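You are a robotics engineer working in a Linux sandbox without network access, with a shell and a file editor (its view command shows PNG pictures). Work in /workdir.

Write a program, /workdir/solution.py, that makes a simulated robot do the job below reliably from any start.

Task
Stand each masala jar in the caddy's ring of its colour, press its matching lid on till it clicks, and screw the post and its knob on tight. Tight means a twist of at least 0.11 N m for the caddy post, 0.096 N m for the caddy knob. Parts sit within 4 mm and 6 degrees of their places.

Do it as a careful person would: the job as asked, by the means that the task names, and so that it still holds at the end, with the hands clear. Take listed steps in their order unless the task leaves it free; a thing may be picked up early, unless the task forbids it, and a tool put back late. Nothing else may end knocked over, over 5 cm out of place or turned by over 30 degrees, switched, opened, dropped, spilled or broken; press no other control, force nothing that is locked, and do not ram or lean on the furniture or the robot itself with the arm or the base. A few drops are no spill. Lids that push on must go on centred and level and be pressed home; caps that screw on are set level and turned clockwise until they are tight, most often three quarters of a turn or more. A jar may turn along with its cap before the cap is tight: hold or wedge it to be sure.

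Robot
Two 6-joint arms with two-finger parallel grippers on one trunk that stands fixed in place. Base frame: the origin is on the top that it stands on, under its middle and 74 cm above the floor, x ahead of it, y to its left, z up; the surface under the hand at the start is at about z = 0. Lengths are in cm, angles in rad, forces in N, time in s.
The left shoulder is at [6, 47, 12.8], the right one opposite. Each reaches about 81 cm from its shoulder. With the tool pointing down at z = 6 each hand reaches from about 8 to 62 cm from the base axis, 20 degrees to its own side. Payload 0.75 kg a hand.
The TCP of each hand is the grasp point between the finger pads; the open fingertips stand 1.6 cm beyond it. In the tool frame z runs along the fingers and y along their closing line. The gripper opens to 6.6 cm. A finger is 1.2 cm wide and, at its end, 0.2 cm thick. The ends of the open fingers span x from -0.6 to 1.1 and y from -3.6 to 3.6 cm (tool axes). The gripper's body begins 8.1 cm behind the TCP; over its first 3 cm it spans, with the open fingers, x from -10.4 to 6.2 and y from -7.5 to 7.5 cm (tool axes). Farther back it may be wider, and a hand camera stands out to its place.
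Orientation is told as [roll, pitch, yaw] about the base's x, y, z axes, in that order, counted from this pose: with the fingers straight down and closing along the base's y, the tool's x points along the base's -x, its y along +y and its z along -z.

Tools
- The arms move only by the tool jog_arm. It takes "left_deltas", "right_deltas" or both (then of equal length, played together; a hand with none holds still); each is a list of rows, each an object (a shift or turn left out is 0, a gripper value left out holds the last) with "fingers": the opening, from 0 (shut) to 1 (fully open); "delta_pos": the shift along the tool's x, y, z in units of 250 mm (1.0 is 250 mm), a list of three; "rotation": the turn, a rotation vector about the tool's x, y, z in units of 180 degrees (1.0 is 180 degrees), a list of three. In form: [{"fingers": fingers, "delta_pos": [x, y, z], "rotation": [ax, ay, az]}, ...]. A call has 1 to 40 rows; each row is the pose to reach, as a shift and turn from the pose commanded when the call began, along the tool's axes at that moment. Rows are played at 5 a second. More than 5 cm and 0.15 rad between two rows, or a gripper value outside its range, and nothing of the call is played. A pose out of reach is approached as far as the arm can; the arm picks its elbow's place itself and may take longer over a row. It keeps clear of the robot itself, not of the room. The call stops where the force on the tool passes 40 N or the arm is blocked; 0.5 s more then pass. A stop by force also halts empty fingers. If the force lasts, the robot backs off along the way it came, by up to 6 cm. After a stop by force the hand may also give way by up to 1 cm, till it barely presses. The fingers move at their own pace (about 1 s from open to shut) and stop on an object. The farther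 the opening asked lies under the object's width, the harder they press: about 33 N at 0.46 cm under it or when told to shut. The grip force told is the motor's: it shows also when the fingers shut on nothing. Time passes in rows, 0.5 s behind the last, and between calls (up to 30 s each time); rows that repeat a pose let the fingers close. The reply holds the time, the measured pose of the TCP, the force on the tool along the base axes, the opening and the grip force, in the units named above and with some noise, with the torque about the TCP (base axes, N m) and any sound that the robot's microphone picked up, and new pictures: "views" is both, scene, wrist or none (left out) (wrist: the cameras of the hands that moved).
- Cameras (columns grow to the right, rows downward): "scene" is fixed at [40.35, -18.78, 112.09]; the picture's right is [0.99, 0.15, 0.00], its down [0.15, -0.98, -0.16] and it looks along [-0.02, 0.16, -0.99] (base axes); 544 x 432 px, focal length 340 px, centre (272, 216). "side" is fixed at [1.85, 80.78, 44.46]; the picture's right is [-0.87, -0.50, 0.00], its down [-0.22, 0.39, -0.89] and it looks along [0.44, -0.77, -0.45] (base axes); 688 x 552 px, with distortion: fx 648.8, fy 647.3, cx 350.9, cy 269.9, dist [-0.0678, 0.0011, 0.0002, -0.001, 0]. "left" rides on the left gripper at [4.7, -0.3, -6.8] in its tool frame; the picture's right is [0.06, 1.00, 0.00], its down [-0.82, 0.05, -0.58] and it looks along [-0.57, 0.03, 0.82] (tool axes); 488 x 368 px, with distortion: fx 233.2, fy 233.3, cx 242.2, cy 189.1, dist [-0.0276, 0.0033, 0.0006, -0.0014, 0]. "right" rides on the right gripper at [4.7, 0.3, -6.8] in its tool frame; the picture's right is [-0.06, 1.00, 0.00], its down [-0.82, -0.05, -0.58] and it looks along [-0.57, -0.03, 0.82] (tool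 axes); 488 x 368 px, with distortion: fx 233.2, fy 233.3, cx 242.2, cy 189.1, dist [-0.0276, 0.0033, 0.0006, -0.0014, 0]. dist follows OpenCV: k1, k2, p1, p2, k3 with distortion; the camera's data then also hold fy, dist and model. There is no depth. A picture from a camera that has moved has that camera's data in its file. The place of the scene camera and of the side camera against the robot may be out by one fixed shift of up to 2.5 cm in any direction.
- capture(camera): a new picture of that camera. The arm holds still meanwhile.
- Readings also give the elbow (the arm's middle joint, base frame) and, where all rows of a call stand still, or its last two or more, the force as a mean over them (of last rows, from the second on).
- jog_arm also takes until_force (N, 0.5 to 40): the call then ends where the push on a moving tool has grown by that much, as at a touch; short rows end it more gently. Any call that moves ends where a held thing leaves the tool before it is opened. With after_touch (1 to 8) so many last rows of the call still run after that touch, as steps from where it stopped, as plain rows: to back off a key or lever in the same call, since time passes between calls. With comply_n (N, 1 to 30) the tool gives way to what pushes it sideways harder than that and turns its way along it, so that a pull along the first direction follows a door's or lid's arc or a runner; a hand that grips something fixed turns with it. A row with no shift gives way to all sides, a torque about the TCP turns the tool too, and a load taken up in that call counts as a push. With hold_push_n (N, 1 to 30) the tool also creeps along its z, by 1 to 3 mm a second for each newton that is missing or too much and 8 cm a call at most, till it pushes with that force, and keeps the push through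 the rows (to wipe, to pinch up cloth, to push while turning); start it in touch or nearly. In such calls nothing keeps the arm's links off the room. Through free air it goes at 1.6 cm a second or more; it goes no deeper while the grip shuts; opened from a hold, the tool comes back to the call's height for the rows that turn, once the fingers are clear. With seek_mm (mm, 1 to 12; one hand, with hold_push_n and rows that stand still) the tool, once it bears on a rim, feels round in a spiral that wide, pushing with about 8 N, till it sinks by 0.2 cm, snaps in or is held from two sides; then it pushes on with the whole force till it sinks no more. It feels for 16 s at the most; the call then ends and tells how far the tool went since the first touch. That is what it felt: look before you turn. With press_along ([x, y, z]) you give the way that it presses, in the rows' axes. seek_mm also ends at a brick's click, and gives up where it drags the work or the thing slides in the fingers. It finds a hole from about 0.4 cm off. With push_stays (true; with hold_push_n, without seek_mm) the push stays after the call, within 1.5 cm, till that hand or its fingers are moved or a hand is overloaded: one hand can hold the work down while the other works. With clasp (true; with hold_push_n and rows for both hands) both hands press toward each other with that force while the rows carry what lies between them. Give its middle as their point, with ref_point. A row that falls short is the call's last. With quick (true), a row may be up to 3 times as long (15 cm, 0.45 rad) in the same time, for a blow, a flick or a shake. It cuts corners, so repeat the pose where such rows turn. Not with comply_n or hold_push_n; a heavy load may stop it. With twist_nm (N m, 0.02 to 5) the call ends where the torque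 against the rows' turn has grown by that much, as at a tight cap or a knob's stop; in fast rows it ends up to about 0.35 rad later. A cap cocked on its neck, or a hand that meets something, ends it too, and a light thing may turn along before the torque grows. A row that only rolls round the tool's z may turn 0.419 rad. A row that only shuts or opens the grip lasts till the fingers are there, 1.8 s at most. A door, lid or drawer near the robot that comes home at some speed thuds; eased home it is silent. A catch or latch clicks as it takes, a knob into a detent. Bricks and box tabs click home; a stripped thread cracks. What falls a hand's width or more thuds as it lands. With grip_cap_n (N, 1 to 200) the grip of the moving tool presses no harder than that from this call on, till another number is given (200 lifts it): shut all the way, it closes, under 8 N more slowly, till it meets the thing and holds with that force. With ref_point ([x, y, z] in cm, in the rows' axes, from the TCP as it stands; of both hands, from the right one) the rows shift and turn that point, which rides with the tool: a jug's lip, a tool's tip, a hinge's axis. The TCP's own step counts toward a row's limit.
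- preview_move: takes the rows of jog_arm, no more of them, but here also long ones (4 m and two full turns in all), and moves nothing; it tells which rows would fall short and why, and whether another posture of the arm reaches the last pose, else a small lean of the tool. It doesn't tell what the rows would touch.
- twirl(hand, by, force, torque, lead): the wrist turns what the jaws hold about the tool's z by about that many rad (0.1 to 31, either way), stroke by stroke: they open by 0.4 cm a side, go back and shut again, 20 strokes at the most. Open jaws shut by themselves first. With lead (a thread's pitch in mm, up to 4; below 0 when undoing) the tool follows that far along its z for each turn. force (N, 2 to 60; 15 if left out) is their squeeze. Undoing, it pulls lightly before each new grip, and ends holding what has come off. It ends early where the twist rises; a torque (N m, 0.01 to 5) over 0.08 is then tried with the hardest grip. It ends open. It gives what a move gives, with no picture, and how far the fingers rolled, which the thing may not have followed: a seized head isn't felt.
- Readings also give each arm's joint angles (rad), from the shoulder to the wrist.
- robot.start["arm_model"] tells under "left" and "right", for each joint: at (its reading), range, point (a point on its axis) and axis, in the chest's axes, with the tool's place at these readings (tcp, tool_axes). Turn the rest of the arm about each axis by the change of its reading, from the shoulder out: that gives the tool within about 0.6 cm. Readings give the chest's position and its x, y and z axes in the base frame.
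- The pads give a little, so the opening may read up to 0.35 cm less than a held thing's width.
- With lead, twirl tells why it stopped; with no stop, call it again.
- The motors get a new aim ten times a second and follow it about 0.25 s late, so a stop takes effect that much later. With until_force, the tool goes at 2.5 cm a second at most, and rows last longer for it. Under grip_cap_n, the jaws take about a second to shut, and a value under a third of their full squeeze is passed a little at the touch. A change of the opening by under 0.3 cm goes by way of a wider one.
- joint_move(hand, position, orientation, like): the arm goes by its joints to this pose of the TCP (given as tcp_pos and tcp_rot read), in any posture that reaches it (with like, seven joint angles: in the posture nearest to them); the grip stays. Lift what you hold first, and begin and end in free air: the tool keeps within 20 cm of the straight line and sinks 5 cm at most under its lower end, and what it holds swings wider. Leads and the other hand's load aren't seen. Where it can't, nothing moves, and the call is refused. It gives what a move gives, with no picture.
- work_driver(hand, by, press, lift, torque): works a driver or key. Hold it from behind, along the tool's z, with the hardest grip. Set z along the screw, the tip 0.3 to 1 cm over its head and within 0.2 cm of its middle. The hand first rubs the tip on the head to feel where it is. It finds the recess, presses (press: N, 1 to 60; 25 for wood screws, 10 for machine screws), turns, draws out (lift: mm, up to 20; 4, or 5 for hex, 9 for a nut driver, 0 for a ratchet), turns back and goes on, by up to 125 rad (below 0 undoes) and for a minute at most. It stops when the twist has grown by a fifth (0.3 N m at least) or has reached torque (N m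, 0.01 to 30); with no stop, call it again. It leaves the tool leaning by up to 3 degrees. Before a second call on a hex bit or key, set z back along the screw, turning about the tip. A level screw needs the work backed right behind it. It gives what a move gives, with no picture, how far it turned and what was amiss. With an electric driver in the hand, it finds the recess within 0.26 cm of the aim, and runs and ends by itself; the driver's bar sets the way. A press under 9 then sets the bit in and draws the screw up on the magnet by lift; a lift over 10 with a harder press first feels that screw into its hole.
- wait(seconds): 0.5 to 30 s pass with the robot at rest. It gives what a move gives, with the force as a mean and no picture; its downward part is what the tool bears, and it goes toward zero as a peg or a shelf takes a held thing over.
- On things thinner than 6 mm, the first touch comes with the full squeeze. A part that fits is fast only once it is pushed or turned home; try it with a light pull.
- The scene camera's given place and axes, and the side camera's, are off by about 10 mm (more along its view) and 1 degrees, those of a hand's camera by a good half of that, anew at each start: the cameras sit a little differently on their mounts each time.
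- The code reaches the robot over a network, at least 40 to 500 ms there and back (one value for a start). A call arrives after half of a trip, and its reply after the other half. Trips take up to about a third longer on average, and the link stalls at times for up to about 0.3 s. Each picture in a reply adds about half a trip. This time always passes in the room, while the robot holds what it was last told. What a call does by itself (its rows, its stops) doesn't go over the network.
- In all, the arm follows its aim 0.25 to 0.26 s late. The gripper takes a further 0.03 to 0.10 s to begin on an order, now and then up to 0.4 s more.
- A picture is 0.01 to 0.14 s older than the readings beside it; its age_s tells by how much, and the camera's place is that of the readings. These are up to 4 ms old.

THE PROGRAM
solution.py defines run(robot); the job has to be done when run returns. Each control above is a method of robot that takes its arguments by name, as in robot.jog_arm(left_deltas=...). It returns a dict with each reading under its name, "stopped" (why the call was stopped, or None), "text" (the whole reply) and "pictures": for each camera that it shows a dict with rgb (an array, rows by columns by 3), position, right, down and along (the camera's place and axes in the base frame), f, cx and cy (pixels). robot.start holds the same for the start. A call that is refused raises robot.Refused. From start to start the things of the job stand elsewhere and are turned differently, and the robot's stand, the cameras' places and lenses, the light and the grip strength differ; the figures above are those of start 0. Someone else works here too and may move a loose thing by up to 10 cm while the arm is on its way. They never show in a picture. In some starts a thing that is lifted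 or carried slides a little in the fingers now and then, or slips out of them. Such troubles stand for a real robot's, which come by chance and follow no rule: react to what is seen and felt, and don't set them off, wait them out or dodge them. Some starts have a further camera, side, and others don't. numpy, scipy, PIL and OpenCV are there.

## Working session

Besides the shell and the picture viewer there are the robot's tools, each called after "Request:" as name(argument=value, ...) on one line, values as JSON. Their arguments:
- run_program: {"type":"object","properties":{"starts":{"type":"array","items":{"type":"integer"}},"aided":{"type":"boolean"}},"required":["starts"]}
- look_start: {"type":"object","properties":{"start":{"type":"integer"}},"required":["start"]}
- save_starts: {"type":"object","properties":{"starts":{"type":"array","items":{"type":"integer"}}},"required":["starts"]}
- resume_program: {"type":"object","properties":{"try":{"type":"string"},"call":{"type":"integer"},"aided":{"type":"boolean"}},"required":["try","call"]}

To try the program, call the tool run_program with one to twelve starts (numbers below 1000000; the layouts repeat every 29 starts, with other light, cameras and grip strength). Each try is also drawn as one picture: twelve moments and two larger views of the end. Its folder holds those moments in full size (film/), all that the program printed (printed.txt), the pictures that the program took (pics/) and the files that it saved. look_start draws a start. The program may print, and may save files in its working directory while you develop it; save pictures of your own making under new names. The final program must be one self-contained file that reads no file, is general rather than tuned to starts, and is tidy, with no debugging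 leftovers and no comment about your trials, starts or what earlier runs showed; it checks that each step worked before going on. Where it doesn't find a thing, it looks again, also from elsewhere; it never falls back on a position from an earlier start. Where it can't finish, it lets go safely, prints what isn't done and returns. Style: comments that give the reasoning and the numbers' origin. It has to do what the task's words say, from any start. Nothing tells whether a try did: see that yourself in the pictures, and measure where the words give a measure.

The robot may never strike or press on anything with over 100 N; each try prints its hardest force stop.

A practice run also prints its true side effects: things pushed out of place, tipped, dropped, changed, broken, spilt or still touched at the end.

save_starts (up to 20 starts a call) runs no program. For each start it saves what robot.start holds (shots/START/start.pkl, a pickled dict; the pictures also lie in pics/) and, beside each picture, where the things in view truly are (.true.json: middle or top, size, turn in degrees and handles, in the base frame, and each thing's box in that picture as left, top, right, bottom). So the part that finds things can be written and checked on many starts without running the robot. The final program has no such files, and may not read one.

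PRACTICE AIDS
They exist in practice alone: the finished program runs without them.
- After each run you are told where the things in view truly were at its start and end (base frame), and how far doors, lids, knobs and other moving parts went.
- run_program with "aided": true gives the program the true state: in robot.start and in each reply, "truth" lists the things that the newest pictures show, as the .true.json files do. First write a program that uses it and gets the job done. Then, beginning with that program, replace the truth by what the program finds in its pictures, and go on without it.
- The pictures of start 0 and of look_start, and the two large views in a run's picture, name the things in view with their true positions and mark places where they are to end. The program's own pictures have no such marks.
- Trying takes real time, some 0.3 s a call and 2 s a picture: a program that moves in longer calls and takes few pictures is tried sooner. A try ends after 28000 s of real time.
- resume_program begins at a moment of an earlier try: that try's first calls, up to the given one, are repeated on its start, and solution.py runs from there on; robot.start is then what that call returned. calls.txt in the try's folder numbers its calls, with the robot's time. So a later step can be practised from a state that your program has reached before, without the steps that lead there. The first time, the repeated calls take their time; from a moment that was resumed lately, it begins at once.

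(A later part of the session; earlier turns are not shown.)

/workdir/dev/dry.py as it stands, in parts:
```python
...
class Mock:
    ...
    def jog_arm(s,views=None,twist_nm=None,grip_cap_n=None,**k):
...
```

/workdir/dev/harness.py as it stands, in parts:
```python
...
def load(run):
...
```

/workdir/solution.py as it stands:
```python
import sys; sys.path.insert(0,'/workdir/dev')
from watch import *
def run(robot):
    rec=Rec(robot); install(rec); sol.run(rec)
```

```bash
cd /workdir; grep -il crack runs/*/replies.txt; grep -h "heard" runs/036_start*/replies.txt | sed 's/.*heard/heard/' | sort | uniq -c; tail -40 runs/036_start103/detail.txt; ls runs/036_start103; cat dev/scr.py; cat dev/hist.py
```

```text
     32 heard: snap
  [462] steer r 0.00 t -0.01 z 0.04 ang 0.004 F [-2.7, 4.7, -2.2]
  regrip z 0.21 width 3.66 foot [-0.077  0.     3.624] [([35.0, 4.2, 1.5], -92.0)]
  [464] roll 4.90 of 4.90 tw -0.007
  stroke end: tw -0.007 z 0.14 None
  [467] steer r 0.04 t 0.04 z -0.18 ang 0.001 F [3.0, -3.6, 2.3]
  [467] fit fit_close: d [ 0.    -0.002 -0.001] turn [ 0.  0. -0.] sup 0.61 n 37 sd [0.054 0.101 0.143]
  regrip z 0.18 width 3.71 foot [ 0.005 -0.     2.982] [([35.0, 4.2, 1.5], -92.0)]
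  [469] roll 4.90 of 4.90 tw -0.017
  stroke end: tw -0.017 z 0.09 None
  [472] steer r -0.06 t -0.05 z -0.22 ang 0.003 F [-0.2, 0.5, -0.2]
  [472] fit fit_close: d [ 0.004 -0.002  0.005] turn [-0.  0. -0.] sup 0.57 n 35 sd [0.056 0.102 0.144]
  [473] steer r -0.08 t 0.01 z 0.01 ang 0.003 F [-1.5, 3.2, -1.1]
  regrip z 0.08 width 3.67 foot [ 0.062 -0.     3.023] [([35.0, 4.2, 1.5], -92.0)]
  [475] roll 4.90 of 4.90 tw -0.045
  stroke end: tw -0.045 z -0.01 None
  [478] steer r 0.06 t -0.08 z 0.03 ang 0.003 F [-0.2, -0.3, 0.5]
  [478] fit fit_close: d [-0.002  0.001  0.   ] turn [-0.  0. -0.] sup 0.62 n 40 sd [0.055 0.106 0.15 ]
  regrip z 0.02 width 3.69 foot [-0.082 -0.     3.141] [([35.0, 4.2, 1.5], -92.0)]
  [480] roll 4.90 of 4.90 tw -0.025
  stroke end: tw -0.025 z -0.04 None
  [483] steer r 0.05 t 0.00 z -0.11 ang 0.005 F [2.9, -5.3, 1.9]
  [483] fit fit_close: d [ 0.005  0.017 -0.011] turn [-0.  0. -0.] sup 0.52 n 32 sd [0.056 0.112 0.158]
  regrip z -0.06 width 3.66 foot [-0.003 -0.     3.254] [([35.0, 4.2, 1.5], -92.0)]
  [486] roll 0.44 of 4.90 tw -0.144
  stroke end: tw -0.144 z -0.06 None
  [489] steer r 0.01 t 0.01 z -0.08 ang 0.003 F [-2.0, 3.3, -1.5]
  [489] fit fit_close: d [ 0.006  0.026 -0.023] turn [-0. -0. -0.] sup 0.44 n 28 sd [0.064 0.121 0.164]
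  regrip z -0.10 width 3.63 foot [-0.034 -0.     3.331] [([35.0, 4.2, 1.5], -92.0)]
  [491] steer r -0.01 t -0.01 z 0.49 ang 0.004 F [4.1, -6.5, 8.6]
  [492] roll 0.07 of 0.07 tw 0.146
  [493] roll 0.07 of 0.07 tw 0.143
  [494] roll 0.07 of 0.07 tw 0.132
  [495] roll 0.07 of 0.07 tw 0.140
  [496] roll 0.07 of 0.07 tw 0.091
  [497] roll 0.07 of 0.07 tw 0.459
[499 t=1037.3] check_seat left knob 
  [499] fit fit_caddy: d [ 0.027  0.011 -0.101] turn [-0.    0.    0.05] sup 0.64 n 474 sd [0.027 0.027 0.05 ]
  [499] fit check_seat: d [ 0.102  0.014 -0.032] turn [-0.371 -1.553  0.   ] sup 0.52 n 33 sd [0.333 0.503 0.213]
  seat off [ 0.039 -0.039  0.   ] tilt 0.0 
[499 t=1037.3] recover
calls.txt
detail.txt
film
film.png
log0000.pkl
log0087.pkl
log0262.pkl
log0499.pkl
ov
pics
printed.txt
replies.txt
solution.py
state_102.pkl
state_117.pkl
state_132.pkl
state_147.pkl
state_161.pkl
state_179.pkl
state_197.pkl
state_214.pkl
state_232.pkl
state_251.pkl
state_271.pkl
state_289.pkl
state_30.pkl
state_301.pkl
state_316.pkl
state_330.pkl
state_342.pkl
state_405.pkl
state_419.pkl
state_47.pkl
state_58.pkl
state_73.pkl
state_86.pkl
"""the screwing phase of a run in brief"""
import sys,re
for r in sys.argv[1:]:
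    print('==',r); on=False; line=''
    for l in open('/workdir/runs/%s/detail.txt'%r):
        if re.search(r'trip (post|knob)',l): on=True
        if not on: continue
        if 'plan ' in l and 'lean' in l or 'TROUBLE' in l or 'on stud' in l or ' grip ' in l: print(line+l.rstrip()[:110]); line=''
        elif '] roll' in l: m=re.search(r'roll (\S+) of (\S+) tw (\S+)',l); line+=(' %s'%m[3] if m[2]=='0.07' else ' [%s/%s %s]'%m.groups())
        elif 'regrip z' in l: m=re.search(r'z (\S+) width (\S+) foot \[(.*?)\] (.*)',l); print(line,'z',m[1],'w',m[2],'fz',m[3].split()[2][:4],m[4].replace(', 1.5]',']')); line=''
        elif 'seat off' in l: print(line,l.strip()); line=''
"""Truth history: when did the caddy or a loose thing move?"""
from harness import *
L=load(sys.argv[1]); last=None
for e in L:
    T=e.get('truth') or []
    c=[t for t in T if 'caddy' in t['name']]
    if c:
        p=np.r_[c[0]['centre'][:2],c[0]['yaw']]
        if last is None or np.abs((p-last)*[1,1,.3]).max()>.35: print(e['n'],e['t'],e['tag'],p,c[0].get('tilt')); last=p
    x=[l for l in e['text'].split('\n') if 'heard' in l and 'snap' not in l]
    if x or e['stopped']: print('   ',e['n'],e['t'],e['tag'],e['stopped'],x)
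```

View /workdir/runs/036_start108/film.png

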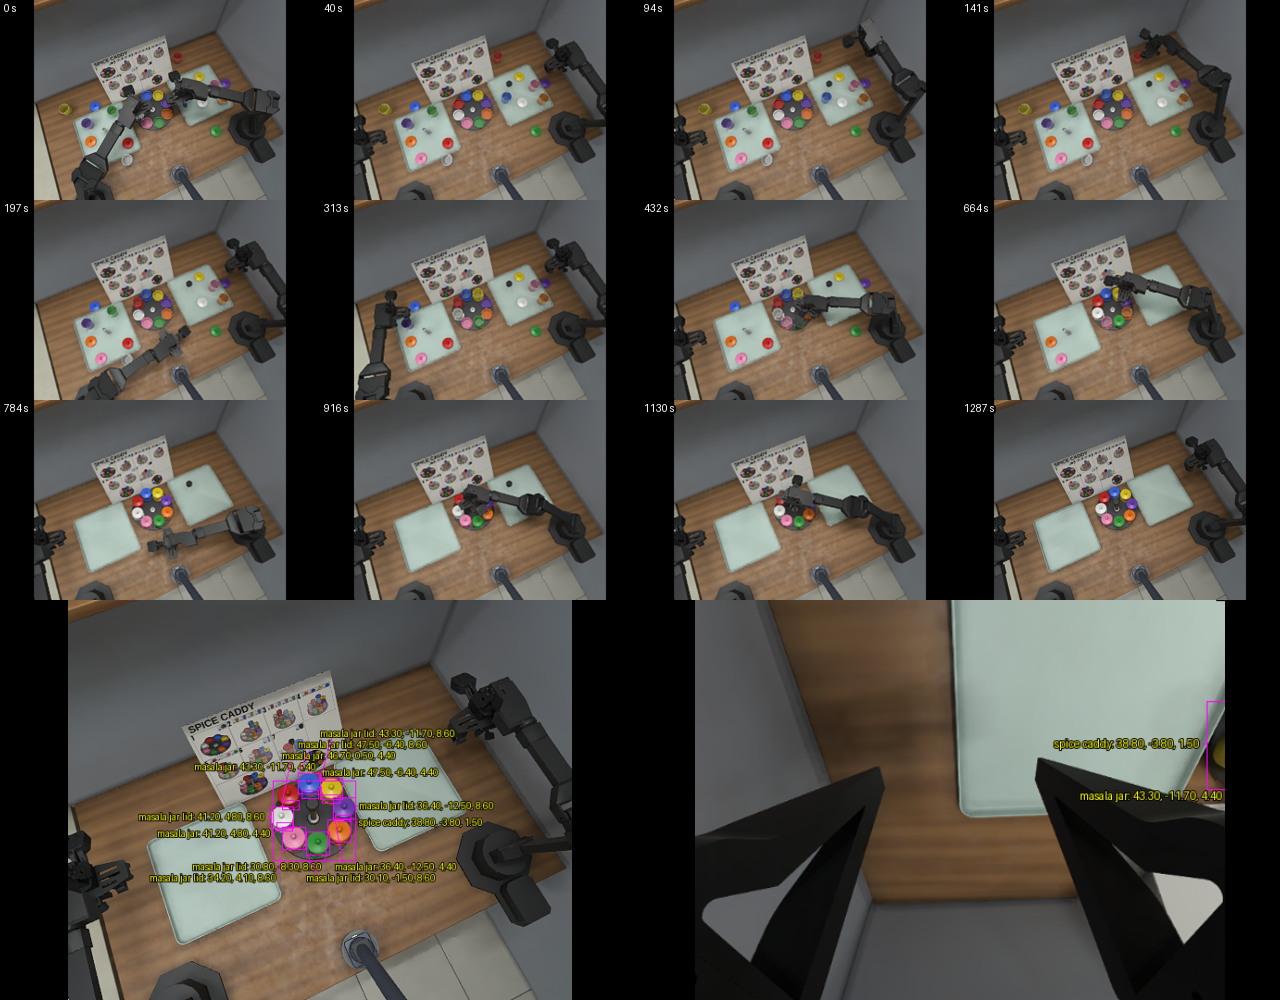

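```bash
cd /workdir; cat dev/harness.py; python3 - <<'EOF'
import sys; sys.path.insert(0,'dev')
from harness import *
L=load('036_start103')
for e in L:
    if 484<=e['n']<=499:
        print(e['n'],e['t'],e['stopped'],[l for l in e['text'].split('\n') if l.startswith('left') and ('torque' in l or 'force' in l or 'joint' in l or 'width' in l)])
EOF
```

```text
import sys,os,pickle,time,copy
sys.path.insert(0,'/workdir/dev')
import numpy as np, sol
np.set_printoptions(precision=2,suppress=True,linewidth=200)
class Rec:
    """robot proxy: counts and logs the calls"""
    def __init__(s,robot,n=0):
        s._r=robot; s.start=robot.start; s.Refused=robot.Refused; s.n=n; s.tag=''; s.f=None; s.tx=open('replies.txt','w'); s.dump('start',{},robot.start); s.truth=robot.start.get('truth')
    def dump(s,name,kw,r):
        e=dict(r); e.update(call=name,kw=kw,tag=s.tag,n=s.n)
        if s.f is None or s.f.tell()>30e6: s.f=open('log%04d.pkl'%s.n,'wb')
        pickle.dump(e,s.f); s.f.flush()
        k={a:(len(b) if a.endswith('deltas') else b) for a,b in kw.items()}
        h='left' if 'left_deltas' in kw or kw.get('hand')=='left' else 'right'
        extra=[l for l in r['text'].split('\n') if not l.startswith(('left_','right_','chest','t:','left joints','right joints'))] if name!='start' else []
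        s.tx.write('%d t=%s %s %s %s | %s %s F%s T%s w%s g%s | %s\n'%(s.n,r.get('t'),s.tag,name,k,r.get(h+'_tcp_pos'),r.get(h+'_tcp_rot'),r.get(h+'_force'),r.get(h+'_ft_torque'),r.get(h+'_width'),r.get(h+'_grip_force'),' / '.join(extra))); s.tx.flush()
    def __getattr__(s,name):
        if name.startswith('__'): raise AttributeError(name)
        f=getattr(s._r,name)
        def call(**kw):
            s.n+=1; r=f(**kw); s.dump(name,kw,r); s.truth=r.get('truth') or s.truth; return r
        return call
    def __reduce__(s): return (str,('robot',))
def checkpoint(rec,state,name=''):
    pickle.dump(state,open('state_%d.pkl'%rec.n,'wb')); print('checkpoint',rec.n,name,flush=True)
def restore(robot,run,n):
    return Rec(robot,n),pickle.load(open('/workdir/runs/%s/state_%d.pkl'%(run,n),'rb'))
def load(run):
    import glob; out=[]
    for name in sorted(glob.glob('/workdir/runs/%s/log*.pkl'%run)):
        f=open(name,'rb')
        while True:
            try: out.append(pickle.load(f))
            except Exception: break
    return out
484 1015.4 None ['left_force: [2.0, -3.5, 1.3]', 'left_mean force: [2.19, -3.34, 1.34]', 'left_ft_torque: [0.09, -0.01, 0.03]', 'left_width: 3.66', 'left_grip_force: 13.5', 'left_joint angles: [0.993, 0.623, 0.0, 0.888, -0.056, 1.651, 2.51]', "left joints allow a turn about the tool's z of: [5.411, -0.524]"]
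485 1017.0 stopped in row 5 (left hand): the torque grew by the amount asked; the commanded pose is now the measured one ['left_force: [-0.5, 1.8, -0.6]', 'left_ft_torque: [-0.07, -0.12, -0.11]', 'left_width: 3.66', 'left_grip_force: 13.3', 'left_joint angles: [0.993, 0.623, 0.0, 0.888, -0.056, 1.651, 2.072]', "left joints allow a turn about the tool's z of: [5.061, -0.873]"]
486 1017.9 None ['left_force: [1.2, -2.2, 0.5]', 'left_ft_torque: [-0.01, -0.01, -0.11]', 'left_width: 3.66', 'left_grip_force: 13.1', 'left_joint angles: [0.993, 0.623, 0.0, 0.89, -0.056, 1.651, 2.072]', "left joints allow a turn about the tool's z of: [5.061, -0.873]"]
487 1019.2 None ['left_force: [1.9, -5.6, 2.1]', 'left_mean force: [2.44, -4.0, 1.53]', 'left_ft_torque: [0.08, 0.06, 0.0]', 'left_width: 6.35', 'left_grip_force: 0.1', 'left_joint angles: [0.993, 0.623, 0.0, 0.89, -0.056, 1.651, 2.075]', "left joints allow a turn about the tool's z of: [5.061, -0.873]"]
488 1020.7 None ['left_force: [-0.7, 1.2, -0.6]', 'left_ft_torque: [-0.08, -0.01, -0.05]', 'left_width: 6.35', 'left_grip_force: 0.0', 'left_joint angles: [0.993, 0.623, 0.0, 0.89, -0.056, 1.651, 2.468]', "left joints allow a turn about the tool's z of: [5.411, -0.524]"]
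489 1022.0 None ['left_force: [-2.0, 3.3, -1.5]', 'left_mean force: [-2.14, 3.28, -2.0]', 'left_ft_torque: [-0.11, -0.07, -0.01]', 'left_width: 6.35', 'left_grip_force: 0.0', 'left_joint angles: [0.993, 0.623, 0.0, 0.888, -0.056, 1.651, 2.468]', "left joints allow a turn about the tool's z of: [5.411, -0.524]"]
490 1024.1 None ['left_force: [1.2, -1.2, -0.3]', 'left_mean force: [0.87, -1.46, -0.3]', 'left_ft_torque: [0.0, -0.01, -0.07]', 'left_width: 3.63', 'left_grip_force: 21.5', 'left_joint angles: [0.993, 0.623, 0.0, 0.89, -0.056, 1.651, 2.473]', "left joints allow a turn about the tool's z of: [5.411, -0.524]"]
491 1025.0 None ['left_force: [4.1, -6.5, 8.6]', 'left_ft_torque: [0.24, 0.3, -0.01]', 'left_width: 3.63', 'left_grip_force: 22.1', 'left_joint angles: [0.993, 0.618, 0.0, 0.901, -0.056, 1.641, 2.473]', "left joints allow a turn about the tool's z of: [5.411, -0.524]"]
492 1026.5 None ['left_force: [1.1, -2.7, 4.1]', 'left_mean force: [0.69, -2.25, 5.04]', 'left_ft_torque: [0.24, 0.22, 0.2]', 'left_width: 3.63', 'left_grip_force: 21.6', 'left_joint angles: [0.991, 0.616, 0.0, 0.901, -0.054, 1.641, 2.429]', "left joints allow a turn about the tool's z of: [5.411, -0.524]"]
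493 1028.0 None ['left_force: [3.5, -4.6, 6.2]', 'left_mean force: [2.69, -5.04, 6.54]', 'left_ft_torque: [0.14, 0.38, 0.2]', 'left_width: 3.63', 'left_grip_force: 21.7', 'left_joint angles: [0.991, 0.616, 0.0, 0.904, -0.052, 1.639, 2.363]', "left joints allow a turn about the tool's z of: [5.236, -0.698]"]
494 1029.5 None ['left_force: [2.5, -5.4, 8.4]', 'left_mean force: [2.99, -5.9, 8.69]', 'left_ft_torque: [0.22, 0.34, 0.19]', 'left_width: 3.63', 'left_grip_force: 22.0', 'left_joint angles: [0.991, 0.614, 0.0, 0.904, -0.052, 1.637, 2.292]', "left joints allow a turn about the tool's z of: [5.236, -0.698]"]
495 1031.0 None ['left_force: [-1.1, 0.7, 1.8]', 'left_mean force: [-0.78, 0.15, 3.05]', 'left_ft_torque: [0.09, 0.26, 0.19]', 'left_width: 3.63', 'left_grip_force: 21.8', 'left_joint angles: [0.991, 0.614, 0.0, 0.904, -0.052, 1.637, 2.224]', "left joints allow a turn about the tool's z of: [5.236, -0.873]"]
496 1032.5 None ['left_force: [2.5, -7.3, 8.4]', 'left_mean force: [3.42, -5.77, 8.51]', 'left_ft_torque: [0.28, 0.34, 0.15]', 'left_width: 3.63', 'left_grip_force: 21.7', 'left_joint angles: [0.991, 0.614, 0.0, 0.906, -0.052, 1.637, 2.155]', "left joints allow a turn about the tool's z of: [5.061, -0.873]"]
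497 1034.0 None ['left_force: [-2.4, -0.2, 2.4]', 'left_mean force: [-0.86, -0.87, 2.94]', 'left_ft_torque: [0.1, 0.27, 0.51]', 'left_width: 3.63', 'left_grip_force: 22.3', 'left_joint angles: [0.991, 0.614, 0.0, 0.906, -0.052, 1.635, 2.117]', "left joints allow a turn about the tool's z of: [5.061, -0.873]"]
498 1035.7 None ['left_force: [1.1, -1.8, 1.1]', 'left_mean force: [0.22, -0.83, 1.24]', 'left_ft_torque: [0.12, 0.01, 0.06]', 'left_width: 6.33', 'left_grip_force: 0.0', 'left_joint angles: [0.991, 0.614, 0.0, 0.906, -0.056, 1.635, 2.058]', "left joints allow a turn about the tool's z of: [5.061, -0.873]"]
499 1037.3 None ['left_force: [-5.3, 7.2, -4.1]', 'left_ft_torque: [-0.08, -0.13, 0.0]', 'left_width: 6.33', 'left_grip_force: 0.1', 'left_joint angles: [0.991, 0.705, 0.0, 0.435, -0.056, 2.012, 2.056]', "left joints allow a turn about the tool's z of: [5.061, -0.873]"]
```

```bash
cd /workdir; python3 dev/scr.py 036_start103 036_start108 036_start109 036_start110
```

```text
== 036_start103
  plan left lean 0.35 yaws -0.92 -1.40 from [66.244 44.04   0.2  ] wait [14.    -0.043  0.   ]
  width 1.67 grip 22.1
  plan left lean 0.00 yaws -1.40 -0.97 from [14.321 -0.089  0.179] wait None
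  width 1.66 grip 21.8
  on stud z 0.24
 [2.40/2.40 -0.016] z 0.19 w 1.70 fz 8.63 [([35.0, 4.2], -92.0)]
 [4.90/4.90 -0.010] z 0.11 w 1.68 fz 8.39 [([35.0, 4.2], -92.0)]
 [5.00/5.00 -0.000] z 0.05 w 1.68 fz 8.62 [([35.0, 4.2], -92.0)]
 [4.80/4.80 -0.010] z -0.05 w 1.70 fz 9.13 [([35.0, 4.2], -92.0)]
 [1.66/5.00 -0.183] z -0.04 w 1.70 fz 9.01 [([35.0, 4.2], -92.0)]
 0.092 0.135 0.157 seat off [0.005 0.036 0.   ] tilt 0.0
  plan right lean 0.00 yaws 0.73 1.40 from [ 27.421 -27.798   0.2  ] wait [14.    -0.043  0.   ]
  width 3.51 grip 22.4
  plan left lean 0.00 yaws -1.40 -0.97 from [13.904  0.098 -0.207] wait None
  width 3.51 grip 22.3
 [-0.50/-0.50 -0.040]  on stud z 0.47
 [2.90/2.90 -0.028] z 0.49 w 3.66 fz 2.98 [([35.0, 4.2], -92.0)]
 [4.90/4.90 0.009] z 0.35 w 3.64 fz 2.77 [([35.0, 4.2], -92.0)]
 [4.90/4.90 0.001] z 0.28 w 3.65 fz 3.19 [([35.0, 4.2], -92.0)]
 [4.90/4.90 -0.008] z 0.21 w 3.66 fz 3.62 [([35.0, 4.2], -92.0)]
 [4.90/4.90 -0.007] z 0.18 w 3.71 fz 2.98 [([35.0, 4.2], -92.0)]
 [4.90/4.90 -0.017] z 0.08 w 3.67 fz 3.02 [([35.0, 4.2], -92.0)]
 [4.90/4.90 -0.045] z 0.02 w 3.69 fz 3.14 [([35.0, 4.2], -92.0)]
 [4.90/4.90 -0.025] z -0.06 w 3.66 fz 3.25 [([35.0, 4.2], -92.0)]
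 [0.44/4.90 -0.144] z -0.10 w 3.63 fz 3.33 [([35.0, 4.2], -92.0)]
 0.146 0.143 0.132 0.140 0.091 0.459 seat off [ 0.039 -0.039  0.   ] tilt 0.0
== 036_start108
  plan left lean 0.00 yaws -0.55 -1.36 from [37.423 27.888  0.2  ] wait [16.    -0.102  0.   ]
  width 1.69 grip 31.1
  plan right lean 0.06 yaws 1.36 0.94 from [16.17  -0.295  0.212] wait None
  width 1.67 grip 31.1
 [-0.50/-0.50 0.009] [0.50/0.50 -0.009] [-0.50/-0.50 -0.068]  on stud z 0.33
 [2.70/2.70 0.002] z 0.38 w 1.66 fz 8.47 [([39.5, -1.7], -90.0)]
 [4.40/4.40 -0.084] z 0.25 w 1.66 fz 8.19 [([39.6, -1.8], -95.0)]
 [4.60/4.60 -0.002] z 0.15 w 1.68 fz 8.53 [([39.6, -1.8], -95.0)]
 [4.80/4.80 -0.068] z 0.12 w 1.68 fz 8.26 [([39.4, -2.0], -98.0)]
 [2.33/4.90 -0.173] z 0.06 w 1.70 fz 8.78 [([39.4, -2.0], -98.0)]
 0.072 0.022 0.006 0.074 0.154 seat off [ 0.057 -0.004  0.   ] tilt 0.0
  plan right lean 0.12 yaws 0.44 0.93 from [ 45.617 -28.588   0.2  ] wait None
  width 3.5 grip 31.1
  on stud z 0.54
 [1.50/1.50 0.123] z 0.54 w 3.64 fz 2.58 [([39.3, -2.2], -98.0)]
 -0.000 0.036 0.009 -0.015 -0.040 0.054 0.005 0.023 0.017 [2.30/2.30 -0.055] z 0.42 w 3.70 fz 2.92 [([39.2, -2.5], -98.0)]
 [3.00/3.00 -0.036] z 0.50 w 3.67 fz 2.72 [([39.1, -2.6], -98.0)]
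 [3.00/3.00 -0.057] z 0.41 w 3.61 fz 2.42 [([39.1, -2.6], -98.0)]
 [2.90/2.90 0.030] z 0.42 w 3.60 fz 3.30 [([39.0, -2.8], -99.0)]
 [3.00/3.00 -0.019] z 0.35 w 3.64 fz 3.14 [([38.9, -2.9], -99.0)]
 [3.20/3.20 0.002] z 0.31 w 3.67 fz 2.97 [([38.9, -2.9], -99.0)]
 [3.30/3.30 -0.025] z 0.21 w 3.67 fz 2.62 [([38.9, -2.9], -99.0)]
 [3.30/3.30 -0.000] z 0.16 w 3.65 fz 3.19 [([38.8, -3.1], -102.0)]
 [3.40/3.40 -0.066] z 0.09 w 3.57 fz 2.38 [([38.6, -3.3], -103.0)]
 [3.70/3.70 -0.079] z 0.09 w 3.65 fz 3.51 [([38.6, -3.5], -104.0)]
 [3.90/3.90 -0.044] z 0.01 w 3.64 fz 3.21 [([38.8, -3.8], -106.0)]
 [0.60/4.00 -0.167] z 0.06 w 3.38 fz 1.74 [([38.8, -3.8], -106.0)]
 0.126 0.118 0.128 0.189 seat off [-0.003 -0.044  0.   ] tilt 0.0
== 036_start109
  plan left lean 0.00 yaws -1.48 -1.36 from [ 8.627 18.378  0.2  ] wait [16.     0.095  0.   ]
  width 1.7 grip 25.2
  plan right lean 0.00 yaws 1.36 0.90 from [16.209 -0.125  0.201] wait None
  width 1.67 grip 25.5
 [-0.50/-0.50 -0.059] [0.50/0.50 -0.011] [-0.50/-0.50 -0.060]  on stud z 0.21
 [2.90/2.90 0.002] z 0.24 w 1.68 fz 8.32 [([37.9, -6.1], -89.0)]
 [5.00/5.00 -0.000] z 0.14 w 1.69 fz 8.90 [([37.9, -6.2], -89.0)]
 [4.90/4.90 0.038] z 0.04 w 1.68 fz 8.40 [([37.8, -6.3], -90.0)]
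 [4.90/4.90 0.033] z -0.01 w 1.68 fz 8.54 [([37.8, -6.4], -90.0)]
 [1.08/4.90 -0.146] z -0.01 w 1.68 fz 8.86 [([37.7, -6.4], -90.0)]
 0.092 0.077 0.146 0.131 0.174 seat off [-0.006 -0.019  0.   ] tilt 0.0
  plan right lean 0.00 yaws -0.06 0.90 from [ 55.426 -50.046   0.2  ] wait None
  width 3.45 grip 25.1
 [-0.50/-0.50 -0.041]  on stud z 0.78
 [2.90/2.90 0.036] z 0.55 w 3.68 fz 2.50 [([37.7, -6.4], -90.0)]
 [4.90/4.90 0.008] z 0.45 w 3.65 fz 3.17 [([37.7, -6.4], -90.0)]
 [4.90/4.90 0.020] z 0.36 w 3.70 fz 3.24 [([37.7, -6.4], -90.0)]
 [4.90/4.90 -0.002] z 0.27 w 3.66 fz 2.46 [([37.7, -6.4], -90.0)]
 [4.90/4.90 0.009] z 0.19 w 3.66 fz 3.04 [([37.7, -6.4], -90.0)]
 [4.90/4.90 0.009] z 0.13 w 3.65 fz 2.95 [([37.7, -6.5], -90.0)]
 [4.90/4.90 -0.007] z 0.06 w 3.68 fz 3.28 [([37.7, -6.5], -90.0)]
 [4.90/4.90 0.030] z -0.04 w 3.67 fz 3.48 [([37.7, -6.5], -90.0)]
 [3.27/4.90 -0.081] z -0.11 w 3.62 fz 3.44 [([37.7, -6.5], -90.0)]
 0.131 0.133 0.162 seat off [0.062 0.006 0.   ] tilt 0.0
== 036_start110
  plan left lean 0.00 yaws -0.12 -0.92 from [54.805 40.907  0.2  ] wait None
  width 1.65 grip 33.0
  on stud z 0.33
 [2.50/2.50 -0.035] z 0.30 w 1.64 fz 8.22 [([38.0, 3.5], -88.0)]
 [4.80/4.80 -0.024] z 0.23 w 1.68 fz 8.47 [([37.8, 3.8], -89.0)]
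 [5.00/5.00 -0.003] z 0.13 w 1.67 fz 8.46 [([37.8, 3.7], -89.0)]
 [4.90/4.90 -0.031] z 0.04 w 1.66 fz 8.42 [([37.7, 3.9], -90.0)]
 [1.47/4.90 -0.200] z 0.06 w 1.65 fz 8.78 [([37.6, 4.0], -91.0)]
 0.165 seat off [0.001 0.006 0.   ] tilt 0.0
  plan right lean 0.00 yaws 0.25 1.36 from [ 49.628 -35.737   0.2  ] wait [16.    -0.421  0.   ]
  width 3.39 grip 33.0
  plan left lean 0.00 yaws -1.36 -0.92 from [15.966 -0.177  0.055] wait None
  width 3.53 grip 32.7
  on stud z 0.50
 [2.40/2.40 -0.014] z 0.54 w 3.67 fz 3.10 [([37.7, 4.1], -90.0)]
 [4.90/4.90 -0.018] z 0.46 w 3.65 fz 2.98 [([37.7, 4.1], -90.0)]
 [4.90/4.90 0.008] z 0.40 w 3.67 fz 3.08 [([37.7, 4.1], -90.0)]
 [4.90/4.90 0.004] z 0.27 w 3.66 fz 3.35 [([37.7, 4.1], -90.0)]
 [4.90/4.90 -0.005] z 0.23 w 3.70 fz 3.22 [([37.7, 4.1], -90.0)]
 [4.90/4.90 -0.005] z 0.13 w 3.66 fz 3.29 [([37.7, 4.1], -90.0)]
 [4.90/4.90 -0.011] z 0.04 w 3.66 fz 3.15 [([37.7, 4.0], -90.0)]
 [4.90/4.90 -0.013] z 0.00 w 3.71 fz 3.41 [([37.6, 4.1], -90.0)]
 [0.90/4.90 -0.044] z -0.08 w 3.63 fz 3.43 [([37.6, 4.1], -90.0)]
 0.116 0.124 0.157 seat off [-0.029 -0.047  0.   ] tilt 0.0
```

```bash
cd /workdir; cat > dev/x_twist.py <<'EOF'
import numpy as np
def run(robot):
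    def step(a):
        r=robot.jog_arm(left_deltas=[{"rotation":[0,0,a/np.pi]}]*4)
        h=[l for l in r['text'].split('\n') if 'heard' in l]
        return r['left_ft_torque'][2], r['left_joint angles'][-1] if 'left_joint angles' in r else [l for l in r['text'].split('\n') if l.startswith('left_joint a')][0].split()[-1], h, r['left_force'][2]
    def phase(name,a,n,lim):
        out=[]
        for i in range(n):
            t,j,h,f=step(a); out.append('%s:%.2f%s'%(str(j).strip(']'),t,h or ''))
            if abs(t)>lim or h: break
        print(name,' '.join(out))
    phase('fwd',0.03,24,0.42)
    phase('back',-0.04,40,9)
    phase('fwd',0.04,70,0.42)
    robot.capture(camera='scene')
    phase('more',0.02,40,1.2)
    robot.capture(camera='scene')
EOF
cp dev/x_twist.py solution.py
```

```text
(no output)
```

Request:
resume_program(try="036_start103", call=491, aided=true)

```text
start 103: the program ran to its end; ended at 1207 s after 124 calls; force stops 0; side effects: sc knob is still touched; picture: runs/037_start103/film.png
truly, at the start (base frame, cm): spice caddy middle [35.0, 4.1, 1.5], turned -92.0 degrees; masala jar middle [43.4, -18.3, 3.6], turned -22.0 degrees; masala jar middle [46.9, 24.5, 3.6], turned -50.0 degrees; masala jar middle [56.2, 40.6, 3.2], turned 52.0 degrees; masala jar middle [38.4, -36.8, 3.6], turned 6.0 degrees; masala jar middle [47.6, 52.7, 3.2], turned -124.0 degrees; masala jar middle [38.3, -46.4, 3.2], turned 175.0 degrees; masala jar middle [36.8, 27.9, 3.6], turned -25.0 degrees; masala jar middle [47.7, -30.2, 3.6], turned -9.0 degrees; masala jar lid middle [25.7, 30.6, 1.9], turned -81.0 degrees; masala jar lid middle [8.3, -29.3, 1.5], turned -176.0 degrees; masala jar lid middle [27.3, -36.5, 1.9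], turned -90.0 degrees; masala jar lid middle [37.1, 43.5, 1.9], turned -90.0 degrees; masala jar lid middle [37.1, -27.0, 1.9], turned -90.0 degrees; masala jar lid middle [27.3, 43.5, 1.9], turned -90.0 degrees; masala jar lid middle [27.3, -17.5, 1.9], turned -90.0 degrees
truly, at the end (base frame, cm): spice caddy middle [37.9, 6.3, 1.5], turned -98.0 degrees; masala jar middle [46.8, 4.9, 4.4], turned -10.0 degrees; masala jar middle [43.3, -1.1, 4.4], turned -126.0 degrees; masala jar middle [36.6, -2.8, 4.4], turned 33.0 degrees; masala jar middle [30.7, 1.0, 4.4], turned 96.0 degrees; masala jar middle [28.9, 7.5, 4.4], turned 158.0 degrees; masala jar middle [32.3, 13.6, 4.4], turned -131.0 degrees; masala jar middle [39.1, 15.2, 4.4], turned -49.0 degrees; masala jar middle [45.1, 11.7, 4.4], turned 77.0 degrees; masala jar lid middle [46.8, 4.9, 8.6], turned -94.0 degrees; masala jar lid middle [43.3, -1.1, 8.6], turned 39.0 degrees; masala jar lid middle [36.6, -2.8, 8.6], turned -65.0 degrees; masala jar lid middle [30.7, 1.0, 8.6], turned -154.0 degrees; masala jar lid middle [28.9, 7.5, 8.6], turned -60.0 degrees; masala jar lid middle [32.3, 13.6, 8.6], turned -139.0 degrees; masala jar lid middle [39.1, 15.2, 8.6], turned -39.0 degrees
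fwd 2.463:0.18 2.436:0.17 2.412:0.21 2.382:0.21 2.353:0.22 2.323:0.21 2.295:0.18 2.264:0.22 2.231:0.21 2.203:0.25 2.175:0.21 2.145:0.20 2.119:0.27 2.115:0.53
back 2.114:0.20 2.119:-0.15 2.149:-0.21 2.192:-0.21 2.225:-0.21 2.271:-0.16 2.311:-0.16 2.353:-0.15 2.396:-0.10 2.438:-0.10 2.477:-0.10 2.517:-0.09 2.56:-0.07 2.602:-0.05 2.646:-0.03 2.69:-0.08 2.724:-0.03 2.766:-0.04 2.806:-0.06 2.843:-0.05 2.889:-0.01 2.923:-0.04 2.964:-0.04 3.002:-0.03 3.051:-0.06 3.058:-0.04 3.058:0.03 3.058:-0.05 3.058:0.00 3.06:-0.06 3.06:0.02 3.06:-0.01 3.056:0.00 3.056:-0.04 3.058:0.01 3.058:0.00 3.056:0.01 3.056:-0.01 3.053:0.00 3.054:0.00
fwd 3.025:-0.02 2.985:0.02 2.944:0.01 2.906:0.04 2.864:0.02 2.826:-0.04 2.786:0.02 2.742:0.02 2.705:0.02 2.667:0.02 2.627:0.03 2.583:0.03 2.536:-0.01 2.505:0.07 2.466:0.04 2.428:0.05 2.389:0.11 2.349:0.08 2.316:0.12 2.278:0.15 2.241:0.16 2.201:0.18 2.164:0.19 2.126:0.22 2.084:0.20 2.051:0.34 2.026:0.41 1.991:0.44
more 1.979:0.53 1.965:0.59 1.939:0.63 1.934:0.63 1.908:0.57 1.895:0.67 1.874:0.63 1.848:0.60 1.822:0.57 1.803:0.53 1.78:0.56 1.758:0.50 1.742:0.46 1.714:0.47 1.695:0.48 1.663:0.39 1.641:0.39 1.625:0.38 1.607:0.43 1.592:0.44 1.571:0.47 1.555:0.52 1.539:0.53 1.524:0.58 1.508:0.63 1.491:0.63 1.473:0.63 1.442:0.57 1.424:0.56 1.398:0.54 1.381:0.52 1.356:0.48 1.337:0.50 1.312:0.47 1.29:0.43 1.264:0.43 1.248:0.42 1.222:0.33 1.203:0.42 1.189:0.41
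```

```bash
cd /workdir; ls shots | tr '\n' ' '; python3 - <<'EOF'
import json,glob,numpy as np,os
out=[]
for d in glob.glob('shots/*'):
    f=glob.glob(d+'/pics/*scene*.true.json')
    if not f: continue
    T=json.load(open(f[0]))
    T=T if isinstance(T,list) else T.get('things',T)
    c=[t for t in T if 'caddy' in t['name']][0]
    p=c.get('centre') or c.get('middle')
    out.append((round(min(np.hypot(p[0]-6,p[1]-s) for s in (47,-47)),1),int(os.path.basename(d)),p[:2]))
for o in sorted(out): print(o)
EOF
```

```text
0 1 10 11 12 13 14 15 16 17 18 19 2 20 21 22 23 24 25 26 27 28 3 4 5 6 7 8 9 (np.float64(44.1), 12, [32.2, -11.5])
(np.float64(48.9), 19, [39.6, -11.5])
(np.float64(51.6), 24, [38.2, -6.7])
(np.float64(51.8), 16, [35.0, 4.1])
(np.float64(51.9), 22, [37.9, -6.1])
(np.float64(52.3), 1, [33.2, -2.3])
(np.float64(52.6), 2, [39.6, -6.5])
(np.float64(52.6), 7, [39.6, -6.5])
(np.float64(52.6), 17, [39.6, -6.5])
(np.float64(52.6), 18, [39.6, -6.5])
(np.float64(52.6), 20, [39.6, -6.5])
(np.float64(52.6), 26, [39.6, -6.5])
(np.float64(53.2), 28, [37.4, 4.0])
(np.float64(53.4), 10, [37.4, 3.8])
(np.float64(53.5), 8, [37.1, 3.5])
(np.float64(53.7), 4, [38.1, 3.9])
(np.float64(53.7), 13, [34.6, -1.5])
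(np.float64(53.8), 0, [38.1, 3.8])
(np.float64(53.9), 6, [38.3, 3.8])
(np.float64(54.1), 23, [38.1, 3.4])
(np.float64(54.9), 25, [38.8, 3.0])
(np.float64(55.0), 3, [39.6, 3.5])
(np.float64(55.0), 9, [39.6, 3.5])
(np.float64(55.0), 11, [39.6, 3.5])
(np.float64(55.0), 14, [39.6, 3.5])
(np.float64(55.0), 27, [39.6, 3.5])
(np.float64(56.6), 5, [39.6, -1.5])
(np.float64(56.6), 21, [39.6, -1.5])
(np.float64(56.8), 15, [39.4, -1.1])
```

```bash
cd /workdir; python3 - <<'EOF'
import sys; sys.path.insert(0,'dev')
from harness import *
import re
L=load('036_start108')
on=False
for e in L:
    if e['tag'] in('screw','find_thread'):
        rows=e['kw'].get('right_deltas',[])
        c=[t for t in (e.get('truth') or []) if 'caddy' in t['name']]
        j=[l for l in e['text'].split('\n') if l.startswith('right_joint a')][0].split(':')[1]
        if e['n']>400 and e['n']<470: print(e['n'],len(rows),rows[-1].get('fingers'),e['right_force'],e['right_ft_torque'],j,(c[0]['centre'][:2],c[0]['yaw']) if c else '')
EOF
```

```text
401 1 0.0 [4.0, 5.5, 0.1] [0.0, 0.06, 0.05]  [0.915, 0.995, 0.0, 0.37, 0.021, 1.845, -2.464] ([39.6, -1.8], -95.0)
402 34 None [-7.4, -8.4, -7.8] [0.07, -0.13, -0.02]  [0.946, 0.986, 0.0, 0.386, -0.061, 1.843, 2.344] ([39.4, -2.0], -98.0)
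403 1 0.5490909090909091 [3.0, 4.1, -0.4] [-0.04, -0.05, 0.05]  [0.946, 0.976, 0.0, 0.417, -0.059, 1.82, 2.347] ([39.4, -2.0], -98.0)
404 34 None [-4.6, -3.8, -0.2] [0.1, -0.01, -0.02]  [0.913, 0.983, 0.0, 0.321, 0.019, 1.874, -2.456] ([39.4, -2.0], -98.0)
405 3 None [-2.7, -3.1, -0.6] [-0.14, 0.04, -0.02]  [0.913, 0.958, 0.0, 0.478, 0.024, 1.798, -2.468] ([39.4, -2.0], -98.0)
406 1 None [-0.8, -1.4, -0.4] [0.0, 0.0, 0.06]  [0.92, 0.969, 0.0, 0.414, 0.017, 1.824, -2.468] ([39.4, -2.0], -98.0)
407 1 None [5.5, 7.8, 0.9] [-0.11, 0.1, 0.03]  [0.92, 0.963, 0.0, 0.436, 0.017, 1.812, -2.468] ([39.4, -2.0], -98.0)
408 1 None [6.9, 9.7, 0.2] [-0.08, 0.12, -0.02]  [0.92, 0.96, 0.0, 0.452, 0.017, 1.805, -2.47] ([39.4, -2.0], -98.0)
409 1 None [5.9, 8.6, 0.1] [-0.01, 0.03, -0.02]  [0.918, 0.958, 0.0, 0.454, 0.017, 1.806, -2.471] ([39.4, -2.0], -98.0)
410 1 0.0 [5.7, 8.1, -0.1] [-0.05, 0.04, 0.0]  [0.918, 0.949, 0.0, 0.466, 0.019, 1.799, -2.471] ([39.4, -2.0], -98.0)
411 34 None [4.0, 4.6, 3.4] [-0.16, 0.02, -0.17]  [0.927, 0.78, 0.0, 0.791, -0.01, 1.536, -0.143] ([39.4, -2.0], -98.0)
412 1 None [8.3, 12.9, -0.1] [0.08, -0.17, -0.14]  [0.927, 0.78, 0.0, 0.791, -0.009, 1.536, -0.148] ([39.4, -2.0], -98.0)
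413 1 0.5490909090909091 [6.9, 10.0, 0.5] [-0.11, 0.04, -0.01]  [0.923, 0.763, 0.0, 0.81, -0.009, 1.532, -0.162] ([39.4, -2.0], -98.0)
414 17 None [-7.0, -7.9, -2.3] [0.12, -0.05, -0.01]  [0.909, 0.916, 0.0, 0.469, 0.017, 1.803, -2.567] ([39.4, -2.0], -98.0)
415 3 None [0.2, -1.0, 2.4] [-0.1, 0.09, 0.0]  [0.918, 0.937, 0.0, 0.475, 0.017, 1.792, -2.55] ([39.4, -2.0], -98.0)
416 1 0.0 [-2.9, -4.7, 2.9] [0.03, -0.11, -0.02]  [0.916, 0.939, 0.0, 0.473, 0.017, 1.794, -2.548] ([39.4, -2.0], -98.0)
417 1 None [-6.6, -10.5, 4.2] [0.11, -0.19, 0.05]  [0.916, 0.951, 0.0, 0.449, 0.017, 1.81, -2.548] ([39.4, -2.0], -98.0)
418 1 None [-0.2, -1.1, 16.2] [-0.28, 0.15, 0.04]  [0.916, 0.944, 0.0, 0.464, 0.019, 1.801, -2.548] ([39.4, -2.0], -98.0)
419 4 None [0.2, -1.6, 15.8] [-0.26, 0.05, 0.12]  [0.916, 0.942, 0.0, 0.466, 0.021, 1.798, -2.48] ([39.4, -2.0], -98.0)
420 4 None [-7.0, -11.1, 8.5] [0.0, -0.08, 0.06]  [0.915, 0.925, 0.0, 0.499, 0.023, 1.772, -2.407] ([39.4, -2.0], -98.0)
421 4 None [-0.5, -1.1, 13.7] [-0.23, 0.1, 0.05]  [0.913, 0.923, 0.0, 0.504, 0.023, 1.768, -2.332] ([39.4, -2.0], -98.0)
422 4 None [1.2, 0.2, 14.9] [-0.27, 0.1, 0.12]  [0.913, 0.923, 0.0, 0.506, 0.023, 1.766, -2.271] ([39.4, -2.0], -98.0)
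423 4 None [1.1, 0.5, 14.4] [-0.29, 0.15, 0.2]  [0.911, 0.922, 0.0, 0.511, 0.024, 1.761, -2.211] ([39.4, -2.0], -98.0)
424 3 0.5490909090909091 [3.6, 5.7, 0.6] [-0.06, 0.12, -0.03]  [0.911, 0.92, 0.0, 0.515, 0.023, 1.758, -2.211] ([39.4, -2.0], -98.0)
425 4 None [1.8, 3.3, -0.1] [0.07, -0.08, -0.04]  [0.904, 0.796, 0.0, 0.403, 0.037, 1.894, -2.192] ([39.4, -2.0], -98.0)
436 1 None [7.4, 10.1, 1.8] [-0.09, 0.1, 0.01]  [0.93, 0.721, 0.0, 0.717, -0.019, 1.609, -0.058] ([39.4, -2.0], -98.0)
437 1 None [7.0, 8.7, 3.9] [-0.13, 0.11, 0.01]  [0.93, 0.716, 0.0, 0.735, -0.019, 1.592, -0.058] ([39.4, -2.0], -98.0)
438 1 None [5.8, 6.7, 3.9] [0.0, 0.36, 0.03]  [0.93, 0.709, 0.0, 0.757, -0.017, 1.576, -0.054] ([39.4, -2.0], -98.0)
439 1 None [4.8, 6.7, 7.1] [-0.12, 0.25, 0.01]  [0.93, 0.696, 0.0, 0.78, -0.017, 1.557, -0.054] ([39.4, -2.0], -98.0)
440 3 None [4.9, 6.7, 4.0] [-0.05, 0.16, 0.03]  [0.93, 0.696, 0.0, 0.782, -0.019, 1.555, -0.054] ([39.4, -2.0], -98.0)
441 11 None [2.4, 3.2, 0.5] [-0.48, 0.41, 0.07]  [0.977, 0.883, 0.0, 0.431, -0.145, 1.827, 1.449] ([39.4, -2.0], -98.0)
442 1 0.9648484848484848 [-0.1, -1.4, -0.3] [0.06, -0.01, -0.01]  [0.977, 0.885, 0.0, 0.429, -0.147, 1.831, 1.457] ([39.4, -2.0], -98.0)
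443 21 None [-0.4, 0.2, 1.0] [-0.02, 0.02, -0.04]  [0.892, 0.913, 0.0, 0.311, 0.105, 1.899, -1.557] ([39.4, -2.0], -98.0)
444 3 None [-0.9, -1.6, 0.4] [0.09, -0.05, -0.02]  [0.887, 0.932, 0.0, 0.316, 0.105, 1.911, -1.566] ([39.4, -2.0], -98.0)
445 1 None [-1.7, -0.6, 0.7] [0.09, -0.07, -0.03]  [0.887, 0.934, 0.0, 0.316, 0.105, 1.911, -1.566] ([39.4, -2.0], -98.0)
446 1 None [-1.5, -2.0, 1.1] [0.09, -0.1, -0.06]  [0.887, 0.934, 0.0, 0.316, 0.105, 1.913, -1.566] ([39.4, -2.0], -98.0)
447 1 None [-1.6, -1.7, 0.2] [0.05, -0.06, -0.03]  [0.887, 0.934, 0.0, 0.316, 0.105, 1.913, -1.566] ([39.4, -2.0], -98.0)
448 1 0.0 [-1.9, -1.1, 0.3] [0.45, -0.28, -0.02]  [0.887, 0.953, 0.0, 0.284, 0.106, 1.923, -1.56] ([39.3, -2.2], -98.0)
449 1 None [4.8, 5.2, 9.5] [-0.2, 0.24, 0.03]  [0.887, 0.927, 0.0, 0.337, 0.105, 1.892, -1.564] ([39.3, -2.2], -98.0)
450 4 None [-1.7, -1.1, 3.4] [0.14, -0.06, 0.02]  [0.885, 0.883, 0.0, 0.421, 0.105, 1.841, -1.51] ([39.3, -2.2], -98.0)
451 4 None [3.2, 4.0, 7.1] [0.17, -0.12, 0.05]  [0.885, 0.878, 0.0, 0.431, 0.105, 1.833, -1.443] ([39.3, -2.2], -98.0)
452 4 None [-4.7, -5.9, -0.4] [0.34, -0.29, 0.0]  [0.887, 0.853, 0.0, 0.48, 0.101, 1.801, -1.37] ([39.3, -2.2], -98.0)
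453 4 None [4.3, 5.0, 9.6] [-0.12, 0.16, 0.04]  [0.888, 0.827, 0.0, 0.529, 0.098, 1.766, -1.306] ([39.3, -2.2], -98.0)
454 4 None [4.8, 5.2, 10.5] [-0.07, 0.01, 0.0]  [0.888, 0.822, 0.0, 0.539, 0.098, 1.759, -1.239] ([39.3, -2.2], -98.0)
455 4 None [4.6, 5.5, 10.3] [0.04, 0.03, 0.09]  [0.89, 0.808, 0.0, 0.565, 0.093, 1.74, -1.171] ([39.3, -2.2], -98.0)
456 4 None [2.7, 2.3, 6.4] [0.08, -0.21, 0.02]  [0.892, 0.799, 0.0, 0.583, 0.086, 1.726, -1.098] ([39.3, -2.2], -98.0)
457 4 None [3.7, 4.6, 11.7] [0.03, 0.03, 0.06]  [0.894, 0.785, 0.0, 0.609, 0.079, 1.709, -1.026] ([39.3, -2.2], -98.0)
458 4 None [3.5, 6.1, 10.5] [-0.04, -0.04, 0.05]  [0.894, 0.778, 0.0, 0.623, 0.079, 1.696, -0.962] ([39.3, -2.2], -98.0)
459 16 None [-2.2, -4.9, -0.3] [0.41, -0.18, 0.04]  [0.976, 0.892, 0.0, 0.407, -0.141, 1.848, 1.381] ([39.3, -2.2], -98.0)
460 1 0.9648484848484848 [1.2, 2.8, 2.4] [-0.11, 0.03, -0.01]  [0.976, 0.888, 0.0, 0.429, -0.14, 1.841, 1.388] ([39.3, -2.2], -98.0)
461 21 None [-2.1, -3.1, -1.0] [0.07, -0.07, -0.02]  [0.888, 0.949, 0.0, 0.262, 0.106, 1.943, -1.525] ([39.3, -2.2], -98.0)
462 3 None [-1.8, -1.2, 0.8] [0.1, -0.12, -0.07]  [0.888, 0.979, 0.0, 0.227, 0.105, 1.96, -1.531] ([39.3, -2.2], -98.0)
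463 1 None [4.3, 5.4, 1.0] [-0.02, 0.08, 0.0]  [0.888, 0.951, 0.0, 0.321, 0.105, 1.913, -1.534] ([39.3, -2.2], -98.0)
464 1 None [1.6, 1.6, -1.5] [-0.05, 0.05, 0.03]  [0.887, 0.899, 0.0, 0.421, 0.101, 1.864, -1.536] ([39.3, -2.2], -98.0)
465 1 None [6.7, 8.9, 2.4] [-0.09, 0.03, -0.01]  [0.883, 0.874, 0.0, 0.433, 0.108, 1.843, -1.539] ([39.3, -2.2], -98.0)
466 1 0.0 [-2.9, -3.9, -6.4] [0.21, -0.11, 0.01]  [0.881, 0.867, 0.0, 0.445, 0.106, 1.838, -1.543] ([39.2, -2.5], -98.0)
467 21 None [-5.5, -9.1, -7.1] [0.18, -0.04, 0.02]  [0.974, 0.887, 0.0, 0.407, -0.138, 1.868, 1.485] ([39.1, -2.6], -98.0)
468 1 0.9648484848484848 [-1.5, -3.4, -2.5] [0.1, -0.08, 0.02]  [0.976, 0.894, 0.0, 0.372, -0.145, 1.881, 1.491] ([39.1, -2.6], -98.0)
469 22 None [-6.2, -7.8, -3.0] [0.08, -0.11, -0.04]  [0.887, 0.853, 0.0, 0.443, 0.106, 1.838, -1.63] ([39.1, -2.6], -98.0)
```

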